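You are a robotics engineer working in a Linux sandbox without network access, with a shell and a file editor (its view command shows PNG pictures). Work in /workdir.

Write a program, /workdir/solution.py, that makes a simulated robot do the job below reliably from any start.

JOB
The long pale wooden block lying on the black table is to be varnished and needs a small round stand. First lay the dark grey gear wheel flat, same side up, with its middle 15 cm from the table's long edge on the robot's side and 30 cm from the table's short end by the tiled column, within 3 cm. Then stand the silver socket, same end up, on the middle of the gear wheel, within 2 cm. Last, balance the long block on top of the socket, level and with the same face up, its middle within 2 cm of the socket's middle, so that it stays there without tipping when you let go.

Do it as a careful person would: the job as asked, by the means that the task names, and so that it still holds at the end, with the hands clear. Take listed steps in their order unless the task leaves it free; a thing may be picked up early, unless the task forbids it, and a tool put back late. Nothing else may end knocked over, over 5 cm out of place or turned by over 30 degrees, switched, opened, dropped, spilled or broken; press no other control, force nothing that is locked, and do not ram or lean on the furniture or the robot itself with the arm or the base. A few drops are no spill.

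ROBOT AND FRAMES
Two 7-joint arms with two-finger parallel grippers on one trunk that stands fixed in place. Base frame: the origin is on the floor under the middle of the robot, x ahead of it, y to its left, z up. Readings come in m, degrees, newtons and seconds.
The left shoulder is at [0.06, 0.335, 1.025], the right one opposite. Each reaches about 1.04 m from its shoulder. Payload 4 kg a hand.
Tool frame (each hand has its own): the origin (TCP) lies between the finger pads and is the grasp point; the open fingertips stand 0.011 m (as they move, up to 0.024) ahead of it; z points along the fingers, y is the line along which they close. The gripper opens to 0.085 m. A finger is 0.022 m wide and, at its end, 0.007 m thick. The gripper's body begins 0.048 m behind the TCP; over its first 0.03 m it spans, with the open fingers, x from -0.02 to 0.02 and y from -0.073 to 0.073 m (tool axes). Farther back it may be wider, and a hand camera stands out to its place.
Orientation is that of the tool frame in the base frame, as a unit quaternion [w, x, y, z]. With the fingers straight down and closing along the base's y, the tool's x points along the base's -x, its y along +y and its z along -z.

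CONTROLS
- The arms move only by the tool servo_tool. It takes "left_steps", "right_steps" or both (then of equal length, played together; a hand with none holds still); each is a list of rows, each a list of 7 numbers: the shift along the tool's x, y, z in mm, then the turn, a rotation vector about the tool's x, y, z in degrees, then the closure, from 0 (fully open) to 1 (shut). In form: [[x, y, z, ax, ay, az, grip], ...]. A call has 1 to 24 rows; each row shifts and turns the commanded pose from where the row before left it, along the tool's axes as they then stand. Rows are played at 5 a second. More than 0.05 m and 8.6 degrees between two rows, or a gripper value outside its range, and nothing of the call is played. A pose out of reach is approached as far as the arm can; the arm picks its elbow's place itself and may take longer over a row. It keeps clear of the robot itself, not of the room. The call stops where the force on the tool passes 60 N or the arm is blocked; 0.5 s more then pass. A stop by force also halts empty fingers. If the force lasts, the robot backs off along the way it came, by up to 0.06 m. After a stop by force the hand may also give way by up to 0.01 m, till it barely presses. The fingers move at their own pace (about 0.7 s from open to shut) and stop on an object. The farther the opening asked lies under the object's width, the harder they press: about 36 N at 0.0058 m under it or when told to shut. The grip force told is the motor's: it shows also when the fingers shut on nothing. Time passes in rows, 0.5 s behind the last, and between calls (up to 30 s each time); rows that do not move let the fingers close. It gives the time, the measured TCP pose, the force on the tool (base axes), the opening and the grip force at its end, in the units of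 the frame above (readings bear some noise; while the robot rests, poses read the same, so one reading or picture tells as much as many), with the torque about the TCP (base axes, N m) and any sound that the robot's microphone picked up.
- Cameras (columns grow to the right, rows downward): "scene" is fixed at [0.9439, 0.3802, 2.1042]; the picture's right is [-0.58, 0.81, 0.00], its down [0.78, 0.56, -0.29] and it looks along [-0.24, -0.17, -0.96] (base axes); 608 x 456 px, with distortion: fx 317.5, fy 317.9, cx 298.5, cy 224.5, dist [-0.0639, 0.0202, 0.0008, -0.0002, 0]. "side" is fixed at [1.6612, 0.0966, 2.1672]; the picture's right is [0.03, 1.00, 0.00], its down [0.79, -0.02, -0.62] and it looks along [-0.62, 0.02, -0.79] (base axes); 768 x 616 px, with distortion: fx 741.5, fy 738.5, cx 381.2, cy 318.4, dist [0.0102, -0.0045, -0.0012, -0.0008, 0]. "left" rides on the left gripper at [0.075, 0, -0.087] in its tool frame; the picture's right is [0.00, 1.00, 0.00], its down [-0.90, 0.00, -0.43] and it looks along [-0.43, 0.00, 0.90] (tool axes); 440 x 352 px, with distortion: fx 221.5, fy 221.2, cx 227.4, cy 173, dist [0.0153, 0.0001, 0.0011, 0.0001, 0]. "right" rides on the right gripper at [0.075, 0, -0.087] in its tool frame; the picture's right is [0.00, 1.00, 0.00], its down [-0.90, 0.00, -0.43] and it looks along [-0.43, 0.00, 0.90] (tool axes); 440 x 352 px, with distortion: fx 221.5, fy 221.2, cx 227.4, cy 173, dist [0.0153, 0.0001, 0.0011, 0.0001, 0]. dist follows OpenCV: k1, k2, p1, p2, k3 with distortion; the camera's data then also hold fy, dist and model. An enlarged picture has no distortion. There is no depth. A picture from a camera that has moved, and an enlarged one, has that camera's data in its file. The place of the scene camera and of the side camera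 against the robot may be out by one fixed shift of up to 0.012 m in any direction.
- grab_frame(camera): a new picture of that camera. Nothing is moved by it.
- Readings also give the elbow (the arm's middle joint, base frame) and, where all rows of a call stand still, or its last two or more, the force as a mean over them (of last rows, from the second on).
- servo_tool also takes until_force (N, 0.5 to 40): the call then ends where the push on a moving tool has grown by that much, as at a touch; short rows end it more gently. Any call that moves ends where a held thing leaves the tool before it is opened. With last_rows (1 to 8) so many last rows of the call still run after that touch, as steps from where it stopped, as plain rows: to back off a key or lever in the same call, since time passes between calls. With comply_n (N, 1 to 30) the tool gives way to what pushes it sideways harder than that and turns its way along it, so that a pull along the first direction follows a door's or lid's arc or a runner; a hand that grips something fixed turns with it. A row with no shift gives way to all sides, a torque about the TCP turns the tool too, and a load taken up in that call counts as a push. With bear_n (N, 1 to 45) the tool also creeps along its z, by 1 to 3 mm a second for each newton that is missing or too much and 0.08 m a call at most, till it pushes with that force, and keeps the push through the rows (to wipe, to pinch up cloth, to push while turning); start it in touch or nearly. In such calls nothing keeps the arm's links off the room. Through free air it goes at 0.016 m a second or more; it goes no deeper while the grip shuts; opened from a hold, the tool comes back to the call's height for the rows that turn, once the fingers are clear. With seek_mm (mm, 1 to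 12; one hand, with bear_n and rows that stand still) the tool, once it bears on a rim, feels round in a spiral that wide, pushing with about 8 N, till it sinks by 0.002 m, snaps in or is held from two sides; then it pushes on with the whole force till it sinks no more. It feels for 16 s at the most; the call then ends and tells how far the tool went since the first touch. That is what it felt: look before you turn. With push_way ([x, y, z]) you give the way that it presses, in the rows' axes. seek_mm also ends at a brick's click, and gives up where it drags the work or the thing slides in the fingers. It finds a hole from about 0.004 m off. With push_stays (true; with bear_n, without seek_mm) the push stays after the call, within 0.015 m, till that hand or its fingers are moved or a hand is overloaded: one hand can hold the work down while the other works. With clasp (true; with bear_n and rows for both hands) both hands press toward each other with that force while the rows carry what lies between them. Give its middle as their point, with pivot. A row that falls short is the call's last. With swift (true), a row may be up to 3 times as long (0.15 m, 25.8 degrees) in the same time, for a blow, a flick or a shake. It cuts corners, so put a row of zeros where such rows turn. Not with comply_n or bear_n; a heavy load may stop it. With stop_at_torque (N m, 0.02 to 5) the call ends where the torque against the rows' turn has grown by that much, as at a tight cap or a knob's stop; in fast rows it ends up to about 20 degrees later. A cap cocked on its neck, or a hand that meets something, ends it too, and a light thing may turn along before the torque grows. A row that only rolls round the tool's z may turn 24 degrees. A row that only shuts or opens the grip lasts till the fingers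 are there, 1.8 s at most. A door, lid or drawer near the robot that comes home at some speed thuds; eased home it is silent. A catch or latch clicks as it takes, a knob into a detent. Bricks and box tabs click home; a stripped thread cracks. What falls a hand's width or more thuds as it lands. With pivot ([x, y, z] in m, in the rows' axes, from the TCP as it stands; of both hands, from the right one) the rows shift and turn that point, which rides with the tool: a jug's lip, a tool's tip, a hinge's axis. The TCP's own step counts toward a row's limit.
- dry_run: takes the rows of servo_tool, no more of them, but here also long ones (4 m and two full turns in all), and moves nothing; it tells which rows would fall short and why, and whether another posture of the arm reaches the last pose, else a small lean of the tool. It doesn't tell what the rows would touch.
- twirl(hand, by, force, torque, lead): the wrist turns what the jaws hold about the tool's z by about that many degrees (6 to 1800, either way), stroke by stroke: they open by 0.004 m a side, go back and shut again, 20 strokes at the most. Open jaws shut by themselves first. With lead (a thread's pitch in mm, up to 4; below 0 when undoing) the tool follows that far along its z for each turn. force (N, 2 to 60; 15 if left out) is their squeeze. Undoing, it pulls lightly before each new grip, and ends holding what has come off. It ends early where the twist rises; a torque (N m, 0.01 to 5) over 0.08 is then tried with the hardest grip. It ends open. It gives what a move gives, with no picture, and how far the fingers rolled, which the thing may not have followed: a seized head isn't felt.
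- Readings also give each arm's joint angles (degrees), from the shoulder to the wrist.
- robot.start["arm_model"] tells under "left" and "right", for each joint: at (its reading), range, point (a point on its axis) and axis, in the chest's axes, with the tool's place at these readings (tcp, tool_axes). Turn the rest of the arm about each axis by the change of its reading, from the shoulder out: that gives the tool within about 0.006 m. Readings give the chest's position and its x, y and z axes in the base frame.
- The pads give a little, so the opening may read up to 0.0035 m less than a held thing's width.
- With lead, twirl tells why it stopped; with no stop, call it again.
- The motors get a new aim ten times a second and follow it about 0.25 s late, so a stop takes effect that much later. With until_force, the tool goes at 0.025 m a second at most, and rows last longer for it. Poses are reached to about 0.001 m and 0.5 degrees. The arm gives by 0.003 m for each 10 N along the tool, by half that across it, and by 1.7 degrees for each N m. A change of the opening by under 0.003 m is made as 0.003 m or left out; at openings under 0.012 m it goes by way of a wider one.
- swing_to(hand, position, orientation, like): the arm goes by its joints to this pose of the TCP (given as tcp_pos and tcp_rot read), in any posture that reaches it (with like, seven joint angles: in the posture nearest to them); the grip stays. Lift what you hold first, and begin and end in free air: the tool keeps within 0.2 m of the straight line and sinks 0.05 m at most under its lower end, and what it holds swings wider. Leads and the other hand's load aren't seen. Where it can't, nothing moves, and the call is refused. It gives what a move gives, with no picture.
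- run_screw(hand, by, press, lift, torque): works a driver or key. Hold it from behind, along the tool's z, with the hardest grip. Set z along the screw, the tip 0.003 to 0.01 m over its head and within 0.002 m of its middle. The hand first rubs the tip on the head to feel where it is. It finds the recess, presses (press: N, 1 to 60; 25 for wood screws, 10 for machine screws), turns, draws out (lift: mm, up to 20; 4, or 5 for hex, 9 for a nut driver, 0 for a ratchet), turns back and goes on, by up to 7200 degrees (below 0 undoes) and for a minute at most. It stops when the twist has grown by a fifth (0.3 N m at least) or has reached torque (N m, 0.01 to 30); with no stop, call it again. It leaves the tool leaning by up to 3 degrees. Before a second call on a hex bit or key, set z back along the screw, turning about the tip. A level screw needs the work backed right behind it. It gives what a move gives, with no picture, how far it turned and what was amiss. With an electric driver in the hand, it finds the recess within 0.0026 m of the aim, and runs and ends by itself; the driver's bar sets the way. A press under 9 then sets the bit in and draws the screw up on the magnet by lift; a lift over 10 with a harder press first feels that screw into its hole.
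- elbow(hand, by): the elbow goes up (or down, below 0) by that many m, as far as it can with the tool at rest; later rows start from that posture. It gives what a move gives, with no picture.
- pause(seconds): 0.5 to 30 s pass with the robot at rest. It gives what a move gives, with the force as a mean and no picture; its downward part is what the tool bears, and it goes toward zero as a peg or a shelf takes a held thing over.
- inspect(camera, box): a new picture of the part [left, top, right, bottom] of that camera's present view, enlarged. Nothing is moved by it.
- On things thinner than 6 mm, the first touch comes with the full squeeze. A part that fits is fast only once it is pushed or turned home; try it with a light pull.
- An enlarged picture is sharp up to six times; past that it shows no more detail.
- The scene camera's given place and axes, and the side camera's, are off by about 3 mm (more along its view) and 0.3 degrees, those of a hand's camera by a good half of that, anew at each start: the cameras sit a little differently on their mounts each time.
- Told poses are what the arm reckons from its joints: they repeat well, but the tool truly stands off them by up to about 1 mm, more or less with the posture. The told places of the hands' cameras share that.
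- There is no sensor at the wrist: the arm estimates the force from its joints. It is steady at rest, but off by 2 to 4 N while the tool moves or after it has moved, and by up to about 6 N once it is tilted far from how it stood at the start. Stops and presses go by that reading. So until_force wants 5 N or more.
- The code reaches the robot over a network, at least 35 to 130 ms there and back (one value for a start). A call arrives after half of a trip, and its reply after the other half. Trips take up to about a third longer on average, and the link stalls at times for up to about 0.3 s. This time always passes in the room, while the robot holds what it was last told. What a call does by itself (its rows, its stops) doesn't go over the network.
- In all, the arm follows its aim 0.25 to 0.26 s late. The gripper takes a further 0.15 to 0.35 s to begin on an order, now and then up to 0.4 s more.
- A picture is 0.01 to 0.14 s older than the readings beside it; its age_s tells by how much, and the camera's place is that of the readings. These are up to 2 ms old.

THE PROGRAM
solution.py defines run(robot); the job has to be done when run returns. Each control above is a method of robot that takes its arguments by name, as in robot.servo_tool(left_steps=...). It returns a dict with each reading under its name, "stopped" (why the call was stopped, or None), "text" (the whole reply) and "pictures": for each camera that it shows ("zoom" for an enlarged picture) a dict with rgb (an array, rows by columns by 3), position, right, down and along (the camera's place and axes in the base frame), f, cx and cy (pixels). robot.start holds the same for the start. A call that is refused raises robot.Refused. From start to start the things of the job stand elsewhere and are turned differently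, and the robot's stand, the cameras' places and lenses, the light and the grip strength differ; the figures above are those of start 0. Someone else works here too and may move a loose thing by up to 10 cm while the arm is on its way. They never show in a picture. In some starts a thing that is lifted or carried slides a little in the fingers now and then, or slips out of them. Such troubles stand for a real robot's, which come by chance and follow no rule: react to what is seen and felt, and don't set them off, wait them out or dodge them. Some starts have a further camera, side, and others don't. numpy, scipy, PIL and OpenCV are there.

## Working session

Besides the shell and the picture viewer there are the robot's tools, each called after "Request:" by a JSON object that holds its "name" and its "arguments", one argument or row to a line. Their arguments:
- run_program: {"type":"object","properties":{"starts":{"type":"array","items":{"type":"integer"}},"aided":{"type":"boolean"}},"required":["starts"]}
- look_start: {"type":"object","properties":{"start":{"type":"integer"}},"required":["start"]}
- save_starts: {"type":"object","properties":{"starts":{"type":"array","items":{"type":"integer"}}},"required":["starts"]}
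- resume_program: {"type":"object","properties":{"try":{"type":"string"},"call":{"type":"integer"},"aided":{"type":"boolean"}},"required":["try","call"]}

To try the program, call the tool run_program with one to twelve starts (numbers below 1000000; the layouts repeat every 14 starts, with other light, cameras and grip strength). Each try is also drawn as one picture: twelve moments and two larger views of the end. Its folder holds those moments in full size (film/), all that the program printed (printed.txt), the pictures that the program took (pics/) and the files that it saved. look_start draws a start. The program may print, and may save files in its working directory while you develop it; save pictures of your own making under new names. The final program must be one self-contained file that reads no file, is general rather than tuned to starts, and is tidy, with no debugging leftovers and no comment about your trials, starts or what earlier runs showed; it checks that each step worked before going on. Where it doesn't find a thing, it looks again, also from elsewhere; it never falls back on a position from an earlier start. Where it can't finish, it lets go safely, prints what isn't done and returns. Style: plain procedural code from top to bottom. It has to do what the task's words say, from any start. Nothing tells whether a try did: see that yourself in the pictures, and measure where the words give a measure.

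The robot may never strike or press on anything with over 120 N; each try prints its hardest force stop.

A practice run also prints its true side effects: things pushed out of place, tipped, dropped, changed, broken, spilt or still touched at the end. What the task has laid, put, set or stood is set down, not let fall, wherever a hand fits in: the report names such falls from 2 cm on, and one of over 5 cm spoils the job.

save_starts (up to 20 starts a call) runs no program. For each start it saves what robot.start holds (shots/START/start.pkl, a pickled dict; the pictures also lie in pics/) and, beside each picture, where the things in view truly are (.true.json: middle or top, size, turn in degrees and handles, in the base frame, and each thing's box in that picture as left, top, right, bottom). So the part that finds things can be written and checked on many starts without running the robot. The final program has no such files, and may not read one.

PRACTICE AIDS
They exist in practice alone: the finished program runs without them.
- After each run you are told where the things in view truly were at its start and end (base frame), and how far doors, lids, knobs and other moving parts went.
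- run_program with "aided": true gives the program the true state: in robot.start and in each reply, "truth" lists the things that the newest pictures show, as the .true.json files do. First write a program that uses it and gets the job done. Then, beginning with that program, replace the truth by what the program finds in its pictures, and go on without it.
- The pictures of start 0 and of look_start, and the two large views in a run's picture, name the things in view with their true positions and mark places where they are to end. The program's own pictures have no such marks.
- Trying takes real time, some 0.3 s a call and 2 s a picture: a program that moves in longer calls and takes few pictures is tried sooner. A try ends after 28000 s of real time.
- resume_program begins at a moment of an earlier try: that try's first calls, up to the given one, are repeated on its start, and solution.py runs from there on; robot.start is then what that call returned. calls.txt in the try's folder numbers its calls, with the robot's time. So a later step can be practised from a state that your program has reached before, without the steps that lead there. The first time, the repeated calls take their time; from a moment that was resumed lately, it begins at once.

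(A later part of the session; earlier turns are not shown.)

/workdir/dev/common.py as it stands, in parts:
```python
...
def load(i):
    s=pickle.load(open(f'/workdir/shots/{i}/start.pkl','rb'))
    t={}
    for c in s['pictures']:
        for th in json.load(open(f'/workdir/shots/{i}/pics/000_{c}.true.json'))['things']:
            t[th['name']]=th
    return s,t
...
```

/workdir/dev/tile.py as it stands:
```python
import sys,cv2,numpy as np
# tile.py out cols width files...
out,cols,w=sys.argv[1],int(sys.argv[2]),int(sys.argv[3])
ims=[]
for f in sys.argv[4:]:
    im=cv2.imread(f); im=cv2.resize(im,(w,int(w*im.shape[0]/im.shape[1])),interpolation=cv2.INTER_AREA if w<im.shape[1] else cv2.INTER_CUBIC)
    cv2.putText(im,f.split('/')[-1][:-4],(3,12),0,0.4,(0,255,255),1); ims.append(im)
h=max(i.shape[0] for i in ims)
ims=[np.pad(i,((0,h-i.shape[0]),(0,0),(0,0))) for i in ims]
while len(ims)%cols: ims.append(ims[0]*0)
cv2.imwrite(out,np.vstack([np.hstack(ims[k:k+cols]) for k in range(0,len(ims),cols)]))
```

View /workdir/dev/out/t.png

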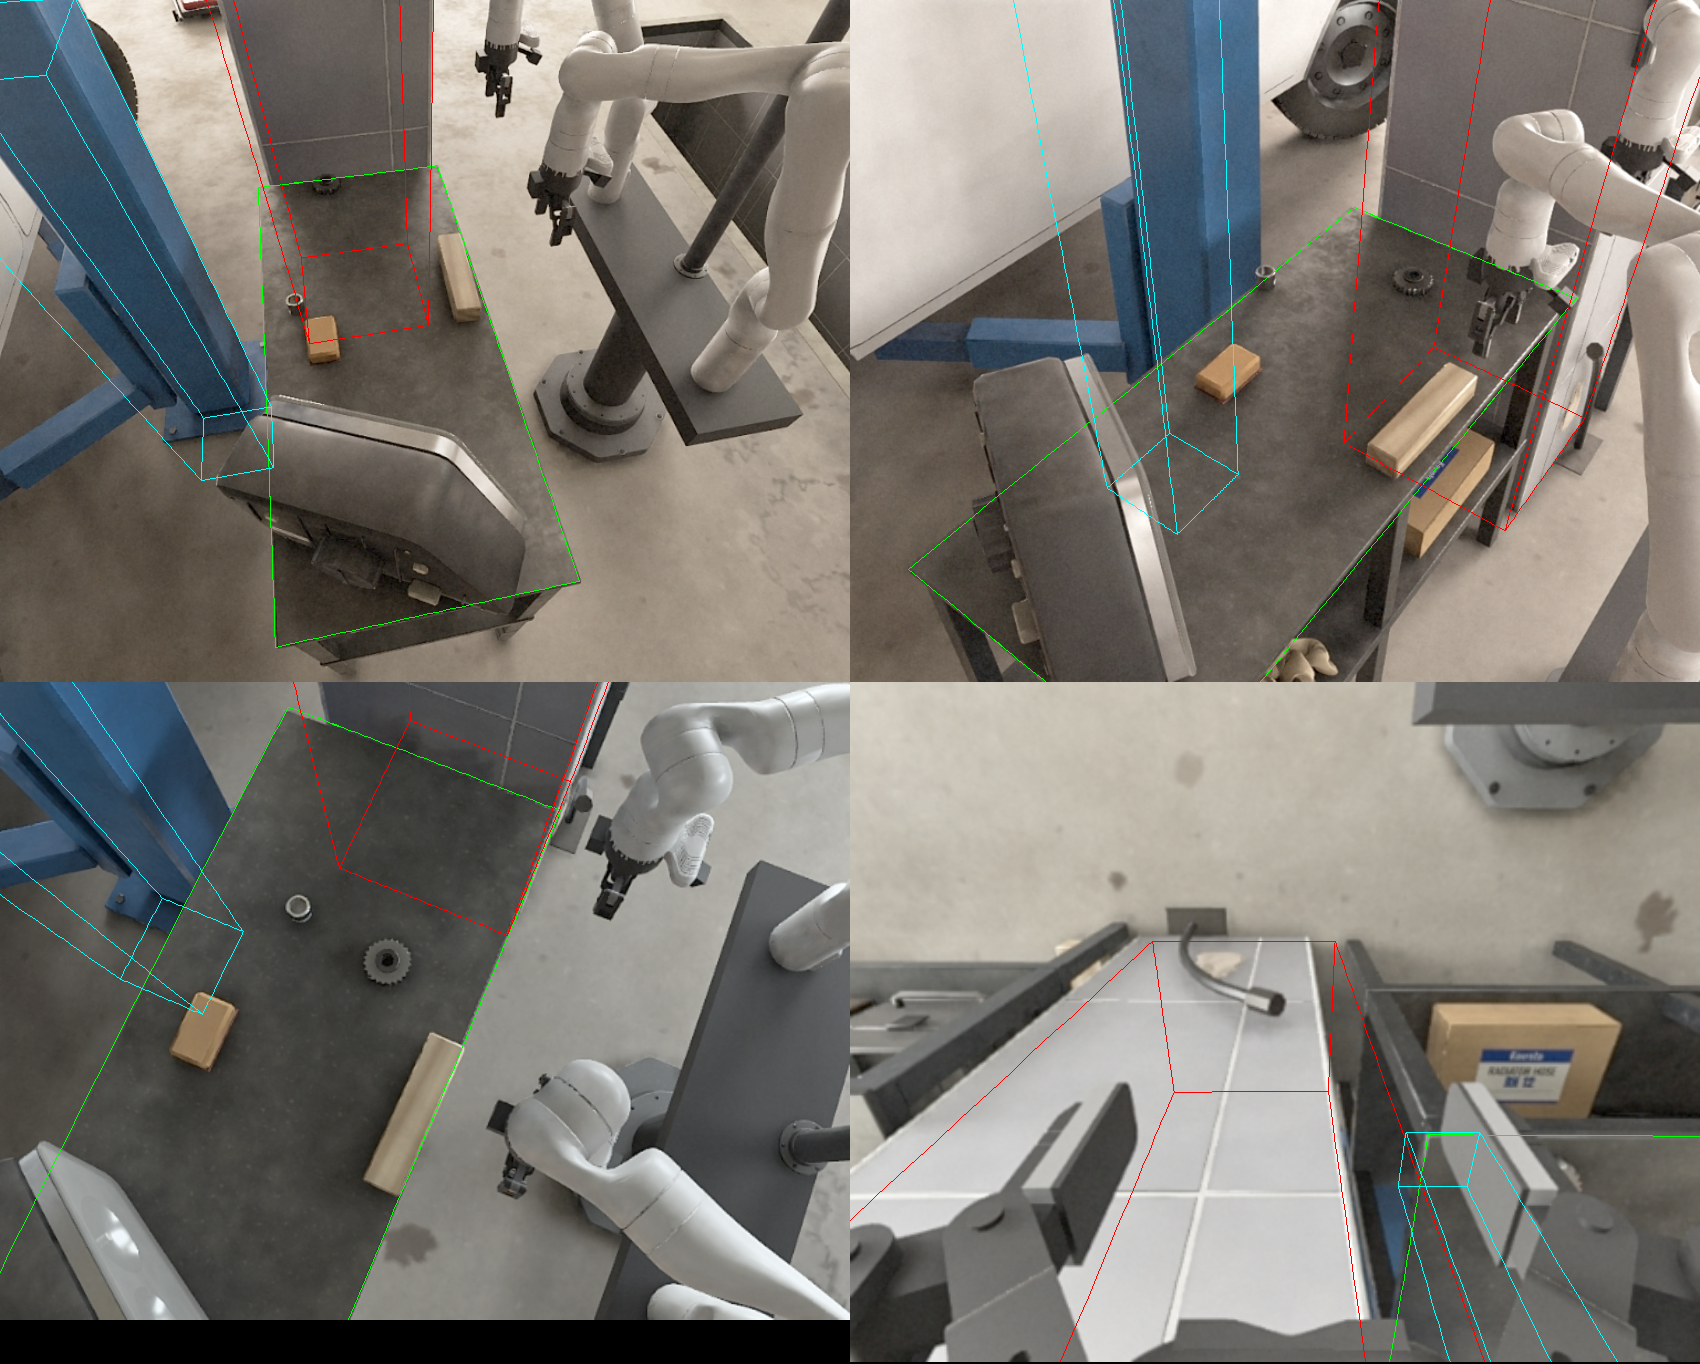

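```bash
cd /workdir; cat > dev/aided.py <<'E'
import numpy as np, cv2, json
from scipy.spatial.transform import Rotation

TABLE_Z=0.80
SIZE={'gear':(0.0774,0.022),'socket':(0.039,0.038),'block':(0.060,0.050)}
SHOULDER={'left':np.array([0.06,0.335,1.025]),'right':np.array([0.06,-0.335,1.025])}
UPPER,FORE,HAND=0.4208,0.3143,0.3095
S={}
def project(p,P):
    P=np.asarray(P,float); d=P-np.asarray(p['position'])
    z=d@np.asarray(p['along']); x=d@np.asarray(p['right'])/z; y=d@np.asarray(p['down'])/z
    if p.get('dist') is not None:
        k1,k2,p1,p2,k3=p['dist']; r2=x*x+y*y; g=1+r2*(k1+r2*(k2+r2*k3))
        x,y=x*g+2*p1*x*y+p2*(r2+2*x*x), y*g+p1*(r2+2*y*y)+2*p2*x*y
    return np.stack([p['f']*x+p['cx'],p.get('fy',p['f'])*y+p['cy']],-1)
def axes(pose):
    a,t=np.radians(pose[3:5])
    return np.array([[np.cos(t)*np.cos(a),np.sin(a),np.sin(t)*np.cos(a)],[np.cos(t)*np.sin(a),-np.cos(a),np.sin(t)*np.sin(a)],[np.sin(t),0,-np.cos(t)]])
def tip(w): return 0.011+0.057*(np.sqrt(1-((w/2-0.005)/0.057)**2)-0.753)
def joints(hand,pose):
    R=axes(pose); W=pose[:3]-HAND*R[:,2]; Sh=SHOULDER[hand]
    d=np.linalg.norm(W-Sh); u=(W-Sh)/d
    a=min((UPPER**2-FORE**2+d*d)/(2*d),UPPER); up=np.array([0,0,1.])-u[2]*u; up/=np.linalg.norm(up)
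    E=Sh+a*u+np.sqrt(UPPER**2-a*a)*up
    f=(W-E)/np.linalg.norm(W-E)
    return E,W,d,np.degrees(np.arccos(f@R[:,2]))
def body(hand,pose,w):
    t=tip(w); pts=[]
    for s in (-1,1):
        for x in (-0.007,0.007):
            pts+=[(x,s*(w/2+0.004),t-0.004,0.0045),(x,s*(w/2+0.006),t-0.02,0.006),(x,s*(w/2+0.012),t-0.04,0.011)]
        pts+=[(0,s*(0.012+w/2),-0.055,0.021),(0,s*0.05,-0.075,0.023)]
    pts+=[(0,0,-0.07,0.022),(0,0,-0.11,0.042),(0,0,-0.16,0.045),(0,0,-0.21,0.045),(0,0,-0.26,0.048),(0.075,0,-0.1,0.035),(0.06,0.025,-0.165,0.03),(0.06,-0.025,-0.165,0.03)]
    pts=np.array(pts); P=pose[:3]+pts[:,:3]@axes(pose).T
    E,W,d,b=joints(hand,pose)
    L=np.vstack([np.linspace(SHOULDER[hand],E,5)[2:],np.linspace(E,W,6)[1:]])
    return np.vstack([P,L]),np.r_[pts[:,3],np.full(len(L),0.06)]
def gap(P,r,ob):
    c,s=np.cos(np.radians(ob['yaw'])),np.sin(np.radians(ob['yaw']))
    q=np.abs((P[:,:2]-ob['pos'][:2])@np.array([[c,-s],[s,c]]))-ob['half']
    dxy=np.linalg.norm(np.maximum(q,0),axis=1)-ob['round']; dz=P[:,2]-ob['top']
    return (np.hypot(np.maximum(dxy,0),np.maximum(dz,0))-r).min()
def obstacles(skip):
    return [o for n,o in S['things'].items() if n not in skip]
def cost(hand,pose,w,obs):
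    E,W,d,b=joints(hand,pose)
    if d>0.722 or d<0.33 or b>108: return np.inf
    rel=pose[3]-np.degrees(np.arctan2(*(W-SHOULDER[hand])[1::-1]))
    if abs(rel)>140: return np.inf
    P,r=body(hand,pose,w)
    if (P[:,2]-r)[r>0.02].min()<TABLE_Z+0.008: return np.inf
    c=max(0,d-0.66)**2/0.03**2+(rel/90)**2+max(0,30-b)/10
    for o in obs:
        g=gap(P,r,o)
        if g<o['keep']: return np.inf
        c+=3*max(0,1-(g-o['keep'])/0.04)**2
    return c
def grasp_pose(name,pos,az,tilt):
    w=SIZE[name][0]; t=tip(w); th=np.radians(abs(tilt))
    low=t*np.cos(th)+0.011*np.sin(th)
    z=pos[2]+low+{'gear':0.003,'socket':0.006,'block':0.016}[name]
    ahead=(t-0.015)*np.sin(np.radians(tilt))
    return np.array([pos[0]-ahead*np.cos(np.radians(az)),pos[1]-ahead*np.sin(np.radians(az)),z,az,tilt])
def back(pose,d):
    return np.r_[pose[:3]-d*axes(pose)[:,2],pose[3:]]
OPEN={'gear':0.085,'socket':0.068,'block':0.085}
def plan(name,goal,skip):
    th=S['things'][name]; obs=obstacles([name]); obs2=obstacles([name]+skip); best=(np.inf,)
    azs=np.arange(-120,121,10.)
    for hand in ('left','right'):
        for tilt in (np.arange(-20,41,10.) if name=='block' else np.arange(0,66,5.)):
            def best_of(pos,azs,obs,ref=None):
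                out=(np.inf,None)
                for az in azs:
                    g=grasp_pose(name,pos,az,tilt)
                    c=cost(hand,g,OPEN[name],obs)
                    if ref is not None: c+=((az-ref)/90)**2
                    if c<out[0]:
                        c+=0.3*cost(hand,back(g,0.1),OPEN[name],obs)
                        if c<out[0]: out=(c,g)
                return out
            c1,g1=best_of(th['pos'],[(th['yaw']+k) for k in (-360,-180,0,180)] if name=='block' else azs,obs)
            if g1 is None: continue
            c2,g2=best_of(goal,azs,obs2,g1[3])
            c=c1+c2+(tilt/25)**2
            if c<best[0]: best=(c,hand,g1,g2)
    return best
def note(r):
    if 'left_tcp_pos' in r: S['r']=r
    return r
def now(hand):
    r=S['r']; q=r[hand+'_tcp_rot']
    return np.array(r[hand+'_tcp_pos']),Rotation.from_quat([q[1],q[2],q[3],q[0]]).as_matrix()
def move(robot,hand,pose,step=0.04,turn=8,tag='',**kw):
    p,R=now(hand); a=S[hand].copy(); a[:3]=p
    n=int(np.ceil(max(np.linalg.norm(pose[:3]-p)/step,np.hypot(*(pose[3:]-a[3:]))/(turn-1),1)))
    rows=[]
    for k in range(1,n+1):
        q=a+(pose-a)*k/n; R2=axes(q)
        rows.append([*(1000*R.T@(q[:3]-p)),*Rotation.from_matrix(R.T@R2).as_rotvec(degrees=True),S[hand+'grip']])
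        p,R=q[:3],R2
    for k in range(0,n,24):
        r=note(robot.servo_tool(**{hand+'_steps':[[float(x) for x in row] for row in rows[k:k+24]]},**kw))
        if r['stopped']: break
    S[hand]=pose.copy()
    p,R=now(hand); E,W,d,b=joints(hand,pose)
    print(f"{tag:8s} {hand[0]} t={r['time_s']} {np.round(pose,3).tolist()} err {np.round((p-pose[:3])*1000,1)} {np.degrees(Rotation.from_matrix(R.T@axes(pose)).magnitude()):.1f} d={d:.3f} dE {np.round(r[hand+'_elbow']-E,2)} q {np.round(r[hand+'_joint angles']).astype(int)} F {r[hand+'_wrist_force']} T {r[hand+'_torque']} w {r[hand+'_grip_width']} {r['stopped'] or ''}")
    return r
def grip(robot,hand,g):
    S[hand+'grip']=g
    r=note(robot.servo_tool(**{hand+'_steps':[[0,0,0,0,0,0,g]]}))
    print('grip',g,r[hand+'_grip_width'],r[hand+'_grasp_force'],r[hand+'_wrist_force'])
NAMES={'gear wheel':'gear','socket':'socket','wooden block':'block'}
def truth(r):
    for t in r['truth']:
        if t['name'] in NAMES:
            n=NAMES[t['name']]; w,h=SIZE[n]
            S['things'][n]=dict(pos=np.array([*t['centre'][:2],t['foot_top_z'][0]]),yaw=t['yaw'],half=np.array([0.125,0.03] if n=='block' else [0,0]),round=0 if n=='block' else w/2,top=t['foot_top_z'][1],keep=0.004)
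        if 'top' in t: S['corner']=np.array(t['top'][:2])-[0.2625,0.595]
def snap(robot,cam,tag,box=None):
    r=robot.grab_frame(camera=cam) if box is None else robot.inspect(camera=cam,box=[int(b) for b in box])
    S['n']+=1
    S['log'].append(dict(n=S['n'],cam=cam,tag=tag,zoom=box is not None,truth=r['truth'],r={k:v for k,v in S['r'].items() if k.startswith(('left_','right_'))}))
    json.dump(S['log'],open('log.json','w'))
    return r
def zoom(robot,cam,pic,P,size,tag):
    u,v=project(pic,P); h,w=pic['rgb'].shape[:2]
    hw=min(size/2*pic['f']/((P-pic['position'])@pic['along'])*w/h,w/2-1); hh=hw*h/w
    u=np.clip(u,hw,w-hw); v=np.clip(v,hh,h-hh)
    return snap(robot,cam,tag,[u-hw,v-hh,u+hw,v+hh])
def park(robot,hand):
    y=0.40 if hand=='left' else max(-0.335,S['corner'][1]+0.08)
    x=0.06+np.sqrt(0.34**2-(y-SHOULDER[hand][1])**2)
    p=np.array([x,y,1.06,0,0])
    if abs(S[hand][3])>170: move(robot,hand,np.r_[p[:3],S[hand][3:]],tag='park0')
    move(robot,hand,p,tag='park')
def run(robot):
    np.set_printoptions(suppress=True,linewidth=200)
    S.clear(); S.update(things={},r=robot.start,n=0,log=[]); truth(robot.start)
    x0,y0=S['corner']
    S['things']['column']=dict(pos=np.array([x0+0.26,y0-0.34,0]),yaw=0,half=np.array([0.26,0.25]),round=0,top=3,keep=0.02)
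    S['things']['sand']=dict(pos=np.array([x0+0.395,y0+0.59,0.8]),yaw=90,half=np.array([0.056,0.034]),round=0,top=0.835,keep=0.004)
    for hand in ('left','right'):
        p,R=now(hand); m=robot.start['arm_model'][hand]
        S[hand]=np.r_[p,180*np.sign(m['at'][6]*m['axis'][6][2]),0]; S[hand+'grip']=0
        print(hand,m['at'],robot.start[hand+'_elbow'])
    for hand in ('left','right'): park(robot,hand)
    sc=snap(robot,'scene','parked')['pictures']['scene']
    for dx in (0.14,0.40):
        for dy in (0.12,0.42):
            zoom(robot,'scene',sc,np.array([x0+dx,y0+dy,0.8]),0.42,'tile')
    goal=np.array([x0+0.15,y0+0.30,TABLE_Z]); skip=[]
    for name in ('gear','socket','block'):
        for attempt in range(3):
            truth(snap(robot,'scene','before '+name))
            if name=='socket': goal=S['things']['gear']['pos']+[0,0,0.022]
            if name=='block': goal=S['things']['socket']['pos']+[0,0,0.038]
            c,hand,g1,g2=plan(name,goal,skip); print('PLAN',name,c,hand,g1,g2)
            S[hand+'grip']=1-OPEN[name]/0.085
            look=back(g1,0.10 if name!='block' else 0.18)
            move(robot,hand,np.r_[look[:2],max(look[2],0.98),look[3:]],tag='over')
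            move(robot,hand,look,tag='look')
            old=S['things'][name]['pos']
            r=snap(robot,hand,'look '+name); truth(r); pic=r['pictures'][hand]
            if name!='block': zoom(robot,hand,pic,S['things'][name]['pos']+[0,0,SIZE[name][1]],0.12,'look '+name)
            if np.linalg.norm(old-S['things'][name]['pos'])>0.004:
                print('MOVED',name,old,S['things'][name]['pos']); move(robot,hand,np.r_[look[:2],max(look[2],0.98),look[3:]],tag='over'); park(robot,hand); continue
            move(robot,hand,back(g1,0.04),tag='pre',step=0.02)
            move(robot,hand,g1,step=0.005,tag='down',until_force=10)
            r=snap(robot,hand,'between '+name); truth(r)
            if np.linalg.norm(old-S['things'][name]['pos'])>0.004: print('MOVED LATE',name,old,S['things'][name]['pos'])
            grip(robot,hand,1)
            snap(robot,hand,'gripped '+name)
            up=max(0.075,goal[2]-TABLE_Z+0.03)
            move(robot,hand,g1+[0,0,up,0,0],step=0.015,tag='lift')
            r=snap(robot,hand,'lifted '+name); print([t for t in r['truth'] if NAMES.get(t['name'])==name])
            move(robot,hand,np.r_[g2[:2],g1[2]+up,g2[3:]],step=0.025,turn=6,tag='carry')
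            move(robot,hand,g2+[0,0,0.015,0,0],step=0.015,tag='lower')
            r=snap(robot,hand,'held '+name); print([t for t in r['truth'] if NAMES.get(t['name'])==name])
            zoom(robot,'scene',sc,goal+[0,0,0.03],0.35,'held '+name)
            if S['r'][hand+'_grip_width']<0.01: print('LOST',name); S[hand+'grip']=0; move(robot,hand,g2+[0,0,0.15,0,0]); park(robot,hand); continue
            move(robot,hand,g2-[0,0,0.005,0,0],step=0.001,tag='set',until_force=6)
            grip(robot,hand,1-OPEN[name]/0.085)
            look=back(g2,0.10 if name!='block' else 0.18)
            move(robot,hand,look,step=0.015,tag='off')
            r=snap(robot,hand,'placed '+name); print([t for t in r['truth'] if NAMES.get(t['name'])==name])
            move(robot,hand,np.r_[look[:2],max(look[2],1.0),look[3:]],tag='over')
            park(robot,hand)
            break
        skip.append(name)
    zoom(robot,'scene',sc,goal+[0,0,0.03],0.35,'end')
E
cp dev/aided.py solution.py
cat > dev/t1.py <<'E'
import sys,time; sys.path.insert(0,'/workdir/dev')
from common import *
import aided as A
np.set_printoptions(suppress=True,precision=3,linewidth=200)
for i in range(14):
    s,t=load(i); S=A.S; S.clear(); S['things']={}; A.truth({'truth':list(t.values())})
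    x0,y0=S['corner']
    S['things']['column']=dict(pos=np.array([x0+0.26,y0-0.34,0]),yaw=0,half=np.array([0.26,0.25]),round=0,top=3,keep=0.02)
    S['things']['sand']=dict(pos=np.array([x0+0.395,y0+0.59,0.8]),yaw=90,half=np.array([0.056,0.034]),round=0,top=0.835,keep=0.004)
    goal=np.array([x0+0.15,y0+0.30,0.8]); skip=[]
    for n in ('gear','socket','block'):
        t0=time.time(); b=A.plan(n,goal,skip)
        print(i,n,round(b[0],1),*b[1:],round(A.joints(b[1],b[2])[2],3) if len(b)>1 else '',round(time.time()-t0,1))
        S['things'][n]['pos']=goal.copy(); goal[2]+=A.SIZE[n][1]; S['things'][n]['top']=goal[2]; skip.append(n)
E
python3 dev/t1.py
```

```text
0 gear 0.1 right [ 0.594 -0.307  0.818  0.     5.   ] [ 0.685 -0.13   0.818 10.     5.   ] 0.518 0.2
0 socket 1.0 left [  0.786   0.085   0.832 -20.     25.   ] [  0.681  -0.128   0.854 -30.     25.   ] 0.643 0.1
0 block 2.3 right [ 0.582  0.231  0.838 88.    30.   ] [ 0.683 -0.132  0.898 50.    30.   ] 0.665 0.0
1 gear 4.4 right [ 0.926 -0.289  0.821  0.    35.   ] [ 0.635 -0.13   0.821 60.    35.   ] 0.691 0.1
1 socket 0.6 right [ 0.618 -0.221  0.829 60.     0.   ] [ 0.634 -0.13   0.851 40.     0.   ] 0.581 0.2
1 block 2.1 left [  0.624   0.191   0.838 -92.     20.   ] [  0.634  -0.129   0.898 -60.     20.   ] 0.578 0.0
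2 gear 2.7 right [ 0.903 -0.229  0.821 10.    35.   ] [  0.686  -0.13    0.821 -20.     35.   ] 0.674 0.1
2 socket 1.0 left [  0.8     0.098   0.832 -20.     25.   ] [  0.682  -0.128   0.854 -30.     25.   ] 0.652 0.1
2 block 3.2 left [  0.625   0.217   0.838 -92.     30.   ] [  0.684  -0.128   0.898 -50.     30.   ] 0.577 0.0
3 gear 2.1 right [ 0.834 -0.059  0.821 20.    30.   ] [ 0.686 -0.13   0.821 50.    30.   ] 0.67 0.1
3 socket 1.0 left [  0.798   0.06    0.832 -20.     25.   ] [  0.682  -0.128   0.854 -30.     25.   ] 0.662 0.1
3 block 3.1 left [  0.661   0.169   0.838 -92.     30.   ] [  0.684  -0.128   0.898 -50.     30.   ] 0.612 0.0
4 gear 2.3 right [  0.87   -0.444   0.821 -10.     30.   ] [  0.685  -0.18    0.821 -20.     30.   ] 0.666 0.1
4 socket 13.3 right [ 0.976 -0.006  0.827 30.    60.   ] [ 0.68  -0.185  0.849 50.    60.   ] 0.712 0.0
4 block 1.2 right [ 0.588 -0.014  0.837 88.    10.   ] [ 0.684 -0.18   0.897 40.    10.   ] 0.602 0.1
5 gear 0.4 right [ 0.7   -0.01   0.819 30.    15.   ] [ 0.685 -0.08   0.819 30.    15.   ] 0.645 0.2
5 socket 3.0 right [ 0.866 -0.038  0.831 20.    35.   ] [  0.68   -0.079   0.853 -10.     35.   ] 0.684 0.1
5 block 1.4 right [ 0.563  0.201  0.838 88.    20.   ] [ 0.684 -0.081  0.898 50.    20.   ] 0.667 0.0
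6 gear 0.7 left [  0.751   0.001   0.82  -30.     20.   ] [  0.635  -0.08    0.82  -30.     20.   ] 0.668 0.2
6 socket 6.4 right [ 0.957 -0.115  0.829 30.    50.   ] [ 0.63  -0.084  0.851 40.    50.   ] 0.699 0.1
6 block 2.2 left [  0.646   0.213   0.838 -92.     20.   ] [  0.634  -0.079   0.898 -60.     20.   ] 0.599 0.0
7 gear 0.1 right [ 0.635 -0.345  0.818  0.     5.   ] [ 0.636 -0.13   0.818 20.     5.   ] 0.557 0.2
7 socket 0.7 right [ 0.782 -0.135  0.832 20.    20.   ] [ 0.633 -0.131  0.854 30.    20.   ] 0.651 0.2
7 block 1.9 left [  0.662   0.1     0.838 -92.     20.   ] [  0.635  -0.129   0.898 -60.     20.   ] 0.628 0.0
8 gear 0.3 right [ 0.757 -0.223  0.819 10.    10.   ] [ 0.636 -0.08   0.819  0.    10.   ] 0.66 0.2
8 socket 10.6 right [ 0.984 -0.046  0.827 30.    60.   ] [ 0.631 -0.085  0.849 50.    60.   ] 0.71 0.0
8 block 0.9 right [ 0.542  0.103  0.837 88.    10.   ] [ 0.635 -0.081  0.897 50.    10.   ] 0.626 0.1
9 gear 3.2 right [ 0.912 -0.222  0.821 10.    35.   ] [  0.685  -0.08    0.821 -10.     35.   ] 0.683 0.1
9 socket 7.7 left [ 0.946  0.031  0.828  0.    55.   ] [  0.678  -0.079   0.85  -10.     55.   ] 0.702 0.1
9 block 4.1 left [  0.736   0.238   0.838 -92.     20.   ] [  0.683  -0.079   0.898 -40.     20.   ] 0.688 0.0
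10 gear 5.6 right [ 0.941 -0.314  0.821 10.    40.   ] [ 0.635 -0.129  0.821 70.    40.   ] 0.686 0.1
10 socket 0.5 right [ 0.629 -0.232  0.829 60.     0.   ] [ 0.634 -0.13   0.851 30.     0.   ] 0.589 0.2
10 block 0.8 right [ 0.528  0.034  0.835 88.     0.   ] [ 0.634 -0.13   0.895 50.     0.   ] 0.608 0.1
11 gear 0.0 right [ 0.545 -0.17   0.817 20.     0.   ] [ 0.635 -0.13   0.817 20.     0.   ] 0.522 0.3
11 socket 0.4 right [ 0.753 -0.094  0.831 30.    15.   ] [ 0.634 -0.131  0.853 20.    15.   ] 0.664 0.2
11 block inf  0.0
12 gear 3.9 right [ 0.887 -0.125  0.821  0.    35.   ] [ 0.586  0.07   0.821  0.    35.   ] 0.684 0.1
12 socket 3.2 right [ 0.858 -0.012  0.831 20.    35.   ] [ 0.581  0.07   0.853  0.    35.   ] 0.686 0.1
12 block 1.7 left [  0.701   0.207   0.835 -92.      0.   ] [  0.585   0.07    0.895 -60.      0.   ] 0.665 0.0
13 gear 1.7 right [ 0.847 -0.181  0.82  10.    25.   ] [  0.685  -0.18    0.82  -20.     25.   ] 0.676 0.1
13 socket 1.5 right [ 0.798 -0.026  0.832 20.    25.   ] [ 0.682 -0.182  0.854 40.    25.   ] 0.675 0.1
13 block 1.7 right [ 0.636  0.066  0.838 88.    20.   ] [ 0.683 -0.181  0.898 40.    20.   ] 0.652 0.0
```

Request:
{"name": "run_program", "arguments": {
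  "starts": [4],
  "aided": true
}}

```text
start 4: the program ran to its end; ended at 104 s after 77 calls; force stops 0; side effects: none; picture: runs/003_start4/film.png
truly, at the start (base frame, m): gear wheel middle [0.87, -0.444, 0.811], turned 177.0 degrees; far black table top top [0.797, 0.115, 0.8], turned 0.0 degrees; socket middle [0.982, -0.002, 0.819], turned 69.0 degrees; wooden block middle [0.588, -0.013, 0.825], turned 88.0 degrees
truly, at the end (base frame, m): gear wheel middle [0.684, -0.179, 0.811], turned 167.0 degrees; far black table top top [0.797, 0.115, 0.8], turned 0.0 degrees; socket middle [0.685, -0.179, 0.845], turned 89.0 degrees; wooden block middle [0.686, -0.179, 0.889], turned 40.0 degrees
  0.7 -1.4] 0.4 d=0.646 dE [ 0.1  -0.12 -0.08] q [ -2  55 -74  58  47  89  35] F [0.5, -1.7, 1.4] T [0.35, 0.16, 0.12] w 0.0853 
pre      r t=82.2 [0.588, -0.021, 0.876, 88.0, 10.0] err [ 0.3 -0.2 -0.4] 0.3 d=0.607 dE [ 0.1  -0.15 -0.1 ] q [ -1  64 -70  68  53  74  28] F [0.8, 0.4, 1.8] T [-0.05, 0.23, 0.13] w 0.0853 
down     r t=84.3 [0.588, -0.014, 0.837, 88.0, 10.0] err [ 0.1 -0.6 -0.4] 0.3 d=0.602 dE [ 0.1  -0.15 -0.1 ] q [  0  67 -68  70  55  70  28] F [0.6, -0.7, 2.0] T [0.1, 0.19, 0.11] w 0.0853 
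grip 1 0.0601 26.6 [0.3, -0.7, 2.6]
lift     r t=88.3 [0.588, -0.014, 0.931, 88.0, 10.0] err [-0.9 -0.2 -0.4] 0.3 d=0.627 dE [ 0.11 -0.13 -0.09] q [  0  61 -72  63  51  80  30] F [0.1, -0.2, -3.4] T [0.18, 0.07, 0.12] w 0.0601 
[{'name': 'wooden block', 'centre': [0.587, -0.012, 0.919], 'size': [0.25, 0.06, 0.05], 'yaw': 88.0, 'tilt': 0, 'foot_top_z': [0.894, 0.944]}]
carry    r t=90.9 [0.684, -0.179, 0.931, 40.0, 10.0] err [0.6 0.8 0.1] 0.1 d=0.632 dE [ 0.05 -0.14 -0.07] q [-12  58 -63  61  49  76   1] F [0.4, 0.5, -4.0] T [0.07, 0.22, 0.12] w 0.0601 
lower    r t=91.9 [0.684, -0.179, 0.916, 40.0, 10.0] err [ 0.5  0.1 -0.3] 0.3 d=0.627 dE [ 0.05 -0.14 -0.07] q [-13  59 -63  62  50  74   1] F [0.9, 0.3, -2.8] T [0.1, 0.19, 0.23] w 0.0601 
[{'name': 'wooden block', 'centre': [0.686, -0.178, 0.904], 'size': [0.25, 0.06, 0.05], 'yaw': 40.0, 'tilt': 0, 'foot_top_z': [0.879, 0.929]}]
set      r t=96.4 [0.684, -0.179, 0.896, 40.0, 10.0] err [ 0.2 -0.5  4.9] 0.3 d=0.621 dE [ 0.05 -0.15 -0.07] q [-13  59 -62  64  50  72   0] F [0.0, -0.7, 0.3] T [0.25, 0.13, 0.15] w 0.0601 stopped in row 19 (right hand): the force on the tool changed by as much as was asked; the commanded pose now lies on the row's line, as far along as the tool got
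grip 0.0 0.0853 0.0 [0.3, -1.0, 1.9]
off      r t=100.8 [0.66, -0.2, 1.078, 40.0, 10.0] err [-0.4 -0.2  0. ] 0.2 d=0.672 dE [ 0.05 -0.11 -0.05] q [-11  48 -65  48  42  93   8] F [1.4, 0.2, 0.9] T [0.13, 0.26, -0.04] w 0.0853 
[{'name': 'wooden block', 'centre': [0.686, -0.179, 0.889], 'size': [0.25, 0.06, 0.05], 'yaw': 40.0, 'tilt': 0, 'foot_top_z': [0.864, 0.914]}]
over     r t=101.6 [0.66, -0.2, 1.078, 40.0, 10.0] err [-0.3  0.8 -0.4] 0.5 d=0.672 dE [ 0.05 -0.11 -0.05] q [-11  48 -65  47  43  93   8] F [0.1, -0.5, 0.7] T [0.24, 0.04, 0.03] w 0.0853 
park     r t=103.8 [0.4, -0.335, 1.06, 0.0, 0.0] err [-1.5  0.6 -0.7] 0.4 d=0.484 dE [ 0.01 -0.11 -0.02] q [-62  18 -78  98  17  79 -19] F [0.5, -0.4, 0.9] T [0.34, 0.21, 0.04] w 0.0853
```

```bash
cd /workdir; cut -c1-215 runs/003_start4/printed.txt | head -48; ls runs/003_start4/pics | grep png | tr '\n' ' '
```

```text
left [12.9, 20.96, -25.25, 78.37, 8.77, 82.79, 142.24] [0.206, 0.303, 1.419]
right [-52.03, 33.82, -90.13, 88.88, 33.85, 90.94, 142.54] [0.1921, -0.518, 1.3781]
park0    l t=3.1 [0.394, 0.4, 1.06, -180.0, 0.0] err [0.3 0.5 1. ] 0.4 d=0.484 dE [-0.01  0.09 -0.01] q [-70  15 -72  97  14  78 176] F [-0.3, -0.2, -1.8] T [-0.04, 0.0, 0.1] w 0.0853 
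park     l t=9.4 [0.394, 0.4, 1.06, 0.0, 0.0] err [0.8 0.6 0.9] 0.4 d=0.484 dE [-0.    0.03 -0.  ] q [-45   7 -38  98   5  77   6] F [-0.2, -0.3, 0.1] T [0.01, -0.13, 0.05] w 0.0853 
park0    r t=10.3 [0.4, -0.335, 1.06, 180.0, 0.0] err [-0.4  0.1  0.6] 0.2 d=0.484 dE [ 0.06 -0.2  -0.06] q [-62  32 -96  98  32  87 143] F [1.3, -0.4, 0.5] T [0.36, 0.28, 0.19] w 0.0853 
park     r t=16.7 [0.4, -0.335, 1.06, 0.0, 0.0] err [ 0.1 -0.2  0. ] 0.3 d=0.484 dE [ 0.   -0.04 -0.  ] q [-42   9 -48  98   7  77  -6] F [0.1, -0.5, 0.3] T [0.04, 0.09, 0.08] w 0.0853 
PLAN gear 2.307501998487167 right [  0.87046791  -0.4440825    0.82066744 -10.          30.        ] [  0.68494647  -0.1801625    0.82066744 -20.          30.        ]
over     r t=20.1 [0.821, -0.435, 0.98, -10.0, 30.0] err [-0.2  0.6  0. ] 0.4 d=0.653 dE [-0.   -0.08 -0.02] q [-20  51 -33  54  35  53 -20] F [-0.1, -0.2, 0.2] T [0.1, 0.15, 0.03] w 0.0853 
look     r t=21.1 [0.821, -0.435, 0.907, -10.0, 30.0] err [ 1.  -0.4  0. ] 0.5 d=0.631 dE [-0.01 -0.08 -0.02] q [-20  54 -30  62  38  42 -24] F [0.3, 0.2, 0.9] T [0.18, 0.12, 0.07] w 0.0853 
pre      r t=22.5 [0.851, -0.441, 0.855, -10.0, 30.0] err [-0.8 -0.8 -0. ] 0.3 d=0.651 dE [-0.01 -0.07 -0.02] q [-18  61 -28  55  38  41 -23] F [0.5, -0.3, -0.4] T [0.19, 0.12, 0.05] w 0.0853 
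down     r t=24.8 [0.87, -0.444, 0.821, -10.0, 30.0] err [ 0.1  0.4 -0.4] 0.3 d=0.666 dE [-0.01 -0.07 -0.02] q [-17  66 -29  49  40  41 -22] F [-1.2, 0.0, -0.6] T [0.11, -0.09, 0.13] w 0.0853 
grip 1 0.0792 26.8 [0.9, -0.8, 3.4]
lift     r t=28.2 [0.87, -0.444, 0.896, -10.0, 30.0] err [-0.5  0.1 -1.5] 0.4 d=0.678 dE [-0.01 -0.07 -0.02] q [-18  62 -30  46  36  49 -19] F [0.1, -0.8, -5.8] T [0.16, 0.03, 0.04] w 0.0792 
[{'name': 'gear wheel', 'centre': [0.869, -0.444, 0.884], 'size': [0.077, 0.077, 0.022], 'yaw': 177.0, 'tilt': 1, 'foot_top_z': [0.872, 0.896]}]
carry    r t=31.6 [0.685, -0.18, 0.896, -20.0, 30.0] err [-0.1 -0.9  0. ] 0.2 d=0.541 dE [ 0.02 -0.03 -0.  ] q [ 15  40 -12  86  46  40 -76] F [0.8, -1.1, -5.3] T [0.35, 0.17, 0.14] w 0.0792 
lower    r t=33.3 [0.685, -0.18, 0.836, -20.0, 30.0] err [-0.1  0.2 -0.8] 0.3 d=0.528 dE [ 0.01 -0.02 -0.  ] q [ 19  45  -7  89  51  33 -83] F [0.4, -0.9, -5.3] T [0.28, 0.17, 0.25] w 0.0792 
[{'name': 'gear wheel', 'centre': [0.684, -0.18, 0.825], 'size': [0.077, 0.077, 0.022], 'yaw': 167.0, 'tilt': 0, 'foot_top_z': [0.813, 0.836]}]
set      r t=38.0 [0.685, -0.18, 0.816, -20.0, 30.0] err [-0.3  1.   5.5] 0.2 d=0.526 dE [ 0.01 -0.02  0.  ] q [ 19  46  -7  90  53  32 -86] F [-0.2, -1.4, -2.7] T [0.26, 0.01, 0.3] w 0.0792 stopped in row 20 (right
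grip 0.0 0.0853 0.1 [0.1, -2.0, -1.2]
off      r t=41.2 [0.638, -0.163, 0.907, -20.0, 30.0] err [-0.9  0.4 -0.4] 0.2 d=0.510 dE [ 0.02 -0.03 -0.  ] q [ 20  35 -11  94  47  40 -82] F [1.2, 0.2, -0.9] T [0.25, 0.25, -0.02] w 0.0853 
[{'name': 'gear wheel', 'centre': [0.684, -0.179, 0.811], 'size': [0.077, 0.077, 0.022], 'yaw': 167.0, 'tilt': 0, 'foot_top_z': [0.8, 0.822]}]
over     r t=42.5 [0.638, -0.163, 1.0, -20.0, 30.0] err [ 0.7 -1.   0.4] 0.2 d=0.545 dE [ 0.02 -0.04 -0.  ] q [ 16  29 -17  85  40  52 -71] F [2.2, 0.2, -1.6] T [0.08, 0.32, -0.04] w 0.0853 
park     r t=44.7 [0.4, -0.335, 1.06, 0.0, 0.0] err [ 0.7  0.5 -0.3] 0.5 d=0.484 dE [ 0.   -0.02 -0.  ] q [-25   6 -26  98   2  76  -2] F [1.4, 0.6, 0.8] T [0.05, 0.39, 0.04] w 0.0853 
PLAN socket 13.387378926586052 right [ 0.97584711 -0.00555237  0.82712821 30.         60.        ] [ 0.67943315 -0.18444255  0.84912821 50.         60.        ]
over     r t=48.4 [0.901, -0.049, 0.98, 30.0, 60.0] err [-2.7  2.7 -1.9] 0.4 d=0.637 dE [ 0.02 -0.08 -0.02] q [  0  59 -33  60  31   9  -1] F [1.2, 2.1, 0.4] T [-0.06, 0.16, -0.04] w 0.0685 
look     r t=49.6 [0.901, -0.049, 0.877, 30.0, 60.0] err [ 0.2 -0.9 -0.7] 0.1 d=0.627 dE [ 0.02 -0.07 -0.02] q [  2  66 -25  63  30  -3  -2] F [1.7, 2.9, 0.8] T [-0.11, 0.28, -0.06] w 0.0685 
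pre      r t=51.0 [0.946, -0.023, 0.847, 30.0, 60.0] err [ 0.6  0.4 -0.6] 0.2 d=0.678 dE [ 0.02 -0.07 -0.02] q [  5  76 -32  45  33   6   2] F [2.2, 2.6, 1.1] T [-0.16, 0.48, -0.04] w 0.0685 
down     r t=53.2 [0.976, -0.006, 0.827, 30.0, 60.0] err [ 0.1 -0.2  0.3] 0.4 d=0.712 dE [ 0.02 -0.07 -0.03] q [  7  86 -45  28  38  15  10] F [3.7, 2.1, 0.8] T [-0.15, 0.56, 0.18] w 0.0685 
grip 1 0.0379 26.8 [3.1, 2.2, 0.4]
lift     r t=57.6 [0.976, -0.006, 0.902, 30.0, 60.0] err [-0.3 -0.2  0.6] 0.1 d=0.712 dE [ 0.02 -0.06 -0.02] q [  7  79 -44  29  37  20   8] F [1.9, 1.0, -1.9] T [0.06, 0.29, 0.18] w 0.0379 
[{'name': 'socket', 'centre': [0.982, -0.002, 0.895], 'size': [0.039, 0.039, 0.038], 'yaw': 69.0, 'tilt': 0, 'foot_top_z': [0.876, 0.914]}]
carry    r t=61.7 [0.679, -0.184, 0.902, 50.0, 60.0] err [-0.1  0.2 -2.2] 0.6 d=0.452 dE [-0.02 -0.23 -0.13] q [-44  67 -65 104  51   1  20] F [3.5, 2.7, -1.2] T [-0.17, 0.47, 0.22] w 0.0379 
lower    r t=62.9 [0.679, -0.184, 0.864, 50.0, 60.0] err [ 0.5 -0.3  0.5] 0.3 d=0.451 dE [-0.03 -0.23 -0.12] q [-43  68 -60 104  52  -2  21] F [2.0, 2.3, -0.4] T [-0.19, 0.44, 0.25] w 0.0379 
[{'name': 'socket', 'centre': [0.684, -0.179, 0.858], 'size': [0.039, 0.039, 0.038], 'yaw': 89.0, 'tilt': 0, 'foot_top_z': [0.838, 0.877]}]
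set      r t=67.0 [0.679, -0.184, 0.844, 50.0, 60.0] err [0.9 0.2 8. ] 0.2 d=0.451 dE [-0.04 -0.22 -0.11] q [-42  70 -59 104  52  -4  22] F [1.9, 4.9, 3.0] T [-0.45, 0.52, 0.03] w 0.0379 stopped in row 17 (right han
grip 0.19999999999999996 0.068 0.0 [1.9, 4.7, 3.0]
off      r t=70.3 [0.624, -0.251, 0.899, 50.0, 60.0] err [-1.1  0.2  0.4] 0.2 d=0.411 dE [-0.07 -0.25 -0.16] q [-58  69 -71 112  54   6  24] F [3.1, 2.5, 1.2] T [-0.11, 0.49, 0.2] w 0.068 
[{'name': 'socket', 'centre': [0.685, -0.179, 0.845], 'size': [0.039, 0.039, 0.038], 'yaw': 89.0, 'tilt': 0, 'foot_top_z': [0.826, 0.864]}]
over     r t=71.5 [0.624, -0.251, 1.0, 50.0, 60.0] err [ 0.2 -0.4  0.5] 0.4 d=0.430 dE [-0.03 -0.27 -0.18] q [-62  64 -85 108  46  20  22] F [2.4, 2.7, 0.6] T [-0.11, 0.3, 0.07] w 0.068 
park     r t=74.6 [0.4, -0.335, 1.06, 0.0, 0.0] err [ 0.   0.  -0.9] 0.4 d=0.484 dE [ 0.02 -0.11 -0.02] q [-61  18 -78  98  18  79 -19] F [0.9, 0.0, 0.7] T [0.11, 0.33, 0.05] w 0.068 
PLAN block 1.179472335427147 right [ 0.58797392 -0.01374693  0.83692085 88.         10.        ] [ 0.68442747 -0.17948041  0.90092085 40.         10.        ]
over     r t=78.6 [0.587, -0.045, 1.014, 88.0, 10.0] err [ 0.4 -0.6  1.2] 0.2 d=0.646 dE [ 0.1  -0.12 -0.08] q [ -1  55 -74  56  47  90  35] F [1.5, 0.1, 0.8] T [0.1, 0.4, 0.11] w 0.0853 
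look     r t=80.2 [0.587, -0.045, 1.014, 88.0, 10.0] err [-0.6  0.7 -1.4] 0.4 d=0.646 dE [ 0.1  -0.12 -0.08] q [ -2  55 -74  58  47  89  35] F [0.5, -1.7, 1.4] T [0.35, 0.16, 0.12] w 0.0853 
pre      r t=82.2 [0.588, -0.021, 0.876, 88.0, 10.0] err [ 0.3 -0.2 -0.4] 0.3 d=0.607 dE [ 0.1  -0.15 -0.1 ] q [ -1  64 -70  68  53  74  28] F [0.8, 0.4, 1.8] T [-0.05, 0.23, 0.13] w 0.0853 
down     r t=84.3 [0.588, -0.014, 0.837, 88.0, 10.0] err [ 0.1 -0.6 -0.4] 0.3 d=0.602 dE [ 0.1  -0.15 -0.1 ] q [  0  67 -68  70  55  70  28] F [0.6, -0.7, 2.0] T [0.1, 0.19, 0.11] w 0.0853 
grip 1 0.0601 26.6 [0.3, -0.7, 2.6]
lift     r t=88.3 [0.588, -0.014, 0.931, 88.0, 10.0] err [-0.9 -0.2 -0.4] 0.3 d=0.627 dE [ 0.11 -0.13 -0.09] q [  0  61 -72  63  51  80  30] F [0.1, -0.2, -3.4] T [0.18, 0.07, 0.12] w 0.0601 
[{'name': 'wooden block', 'centre': [0.587, -0.012, 0.919], 'size': [0.25, 0.06, 0.05], 'yaw': 88.0, 'tilt': 0, 'foot_top_z': [0.894, 0.944]}]
000_left.png 000_right.png 000_scene.png 000_side.png 009_scene.png 010_zoom.png 011_zoom.png 012_zoom.png 013_zoom.png 014_scene.png 017_right.png 018_zoom.png 022_right.png 024_right.png 027_right.png 031_right.png 032_zoom.png 037_right.png 041_scene.png 044_right.png 045_zoom.png 049_right.png 051_right.png 054_right.png 058_right.png 059_zoom.png 064_right.png 068_scene.png 072_right.png 075_right.png 078_right.png 080_right.png 084_right.png 085_zoom.png 090_right.png 094_zoom.png 
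```

View /workdir/runs/003_start4/film.png

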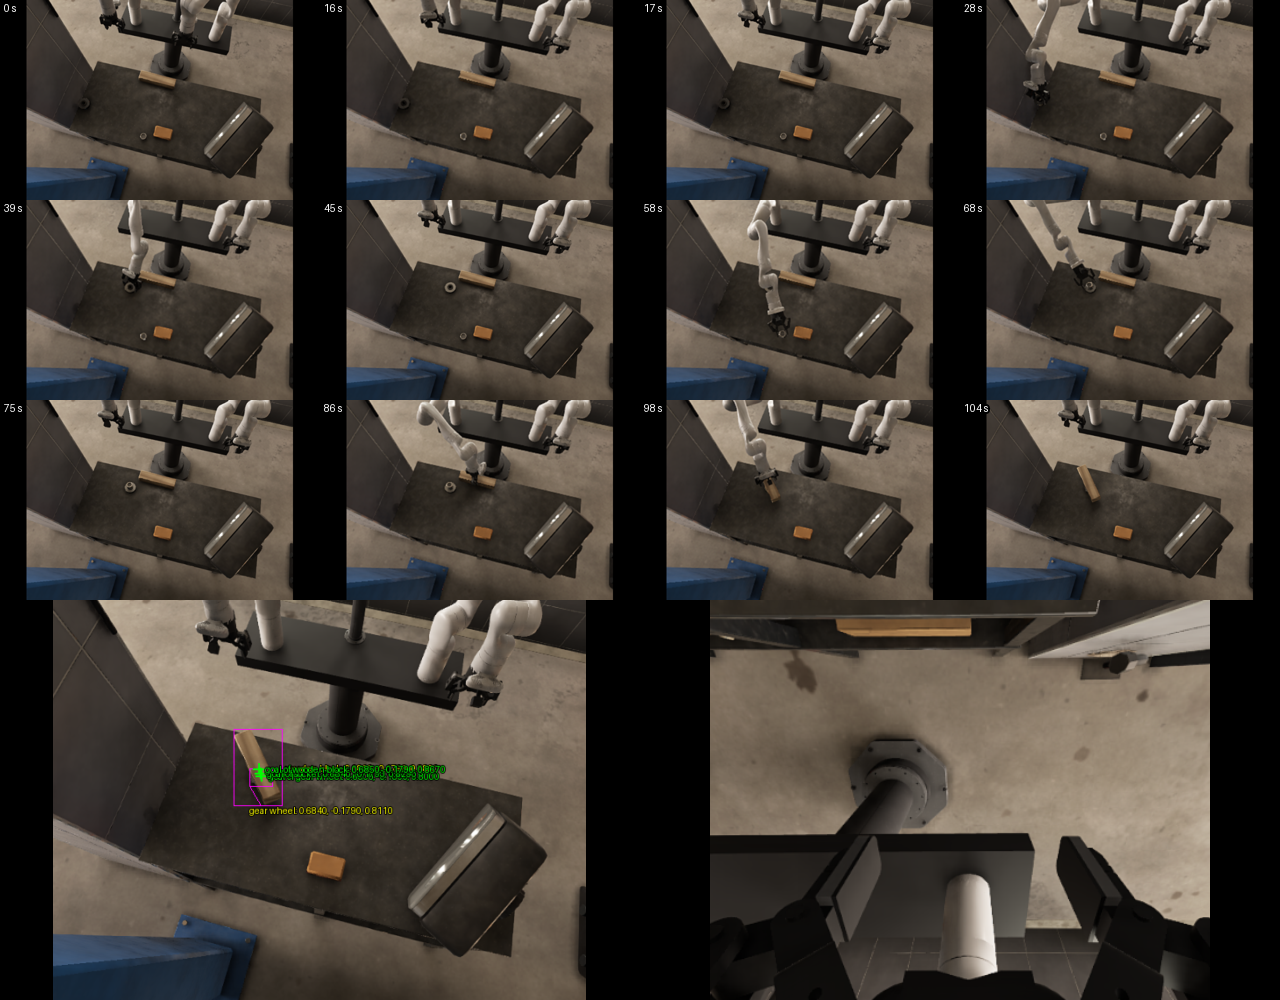

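```bash
cd /workdir; R=runs/003_start4/pics; python3 dev/tile.py dev/out/t.png 4 440 $R/{017_right,018_zoom,022_right,031_right,044_right,045_zoom,049_right,058_right,059_zoom,064_right,072_right,078_right,084_right,085_zoom,090_right,010_zoom}.png
```

```text
(no output)
```

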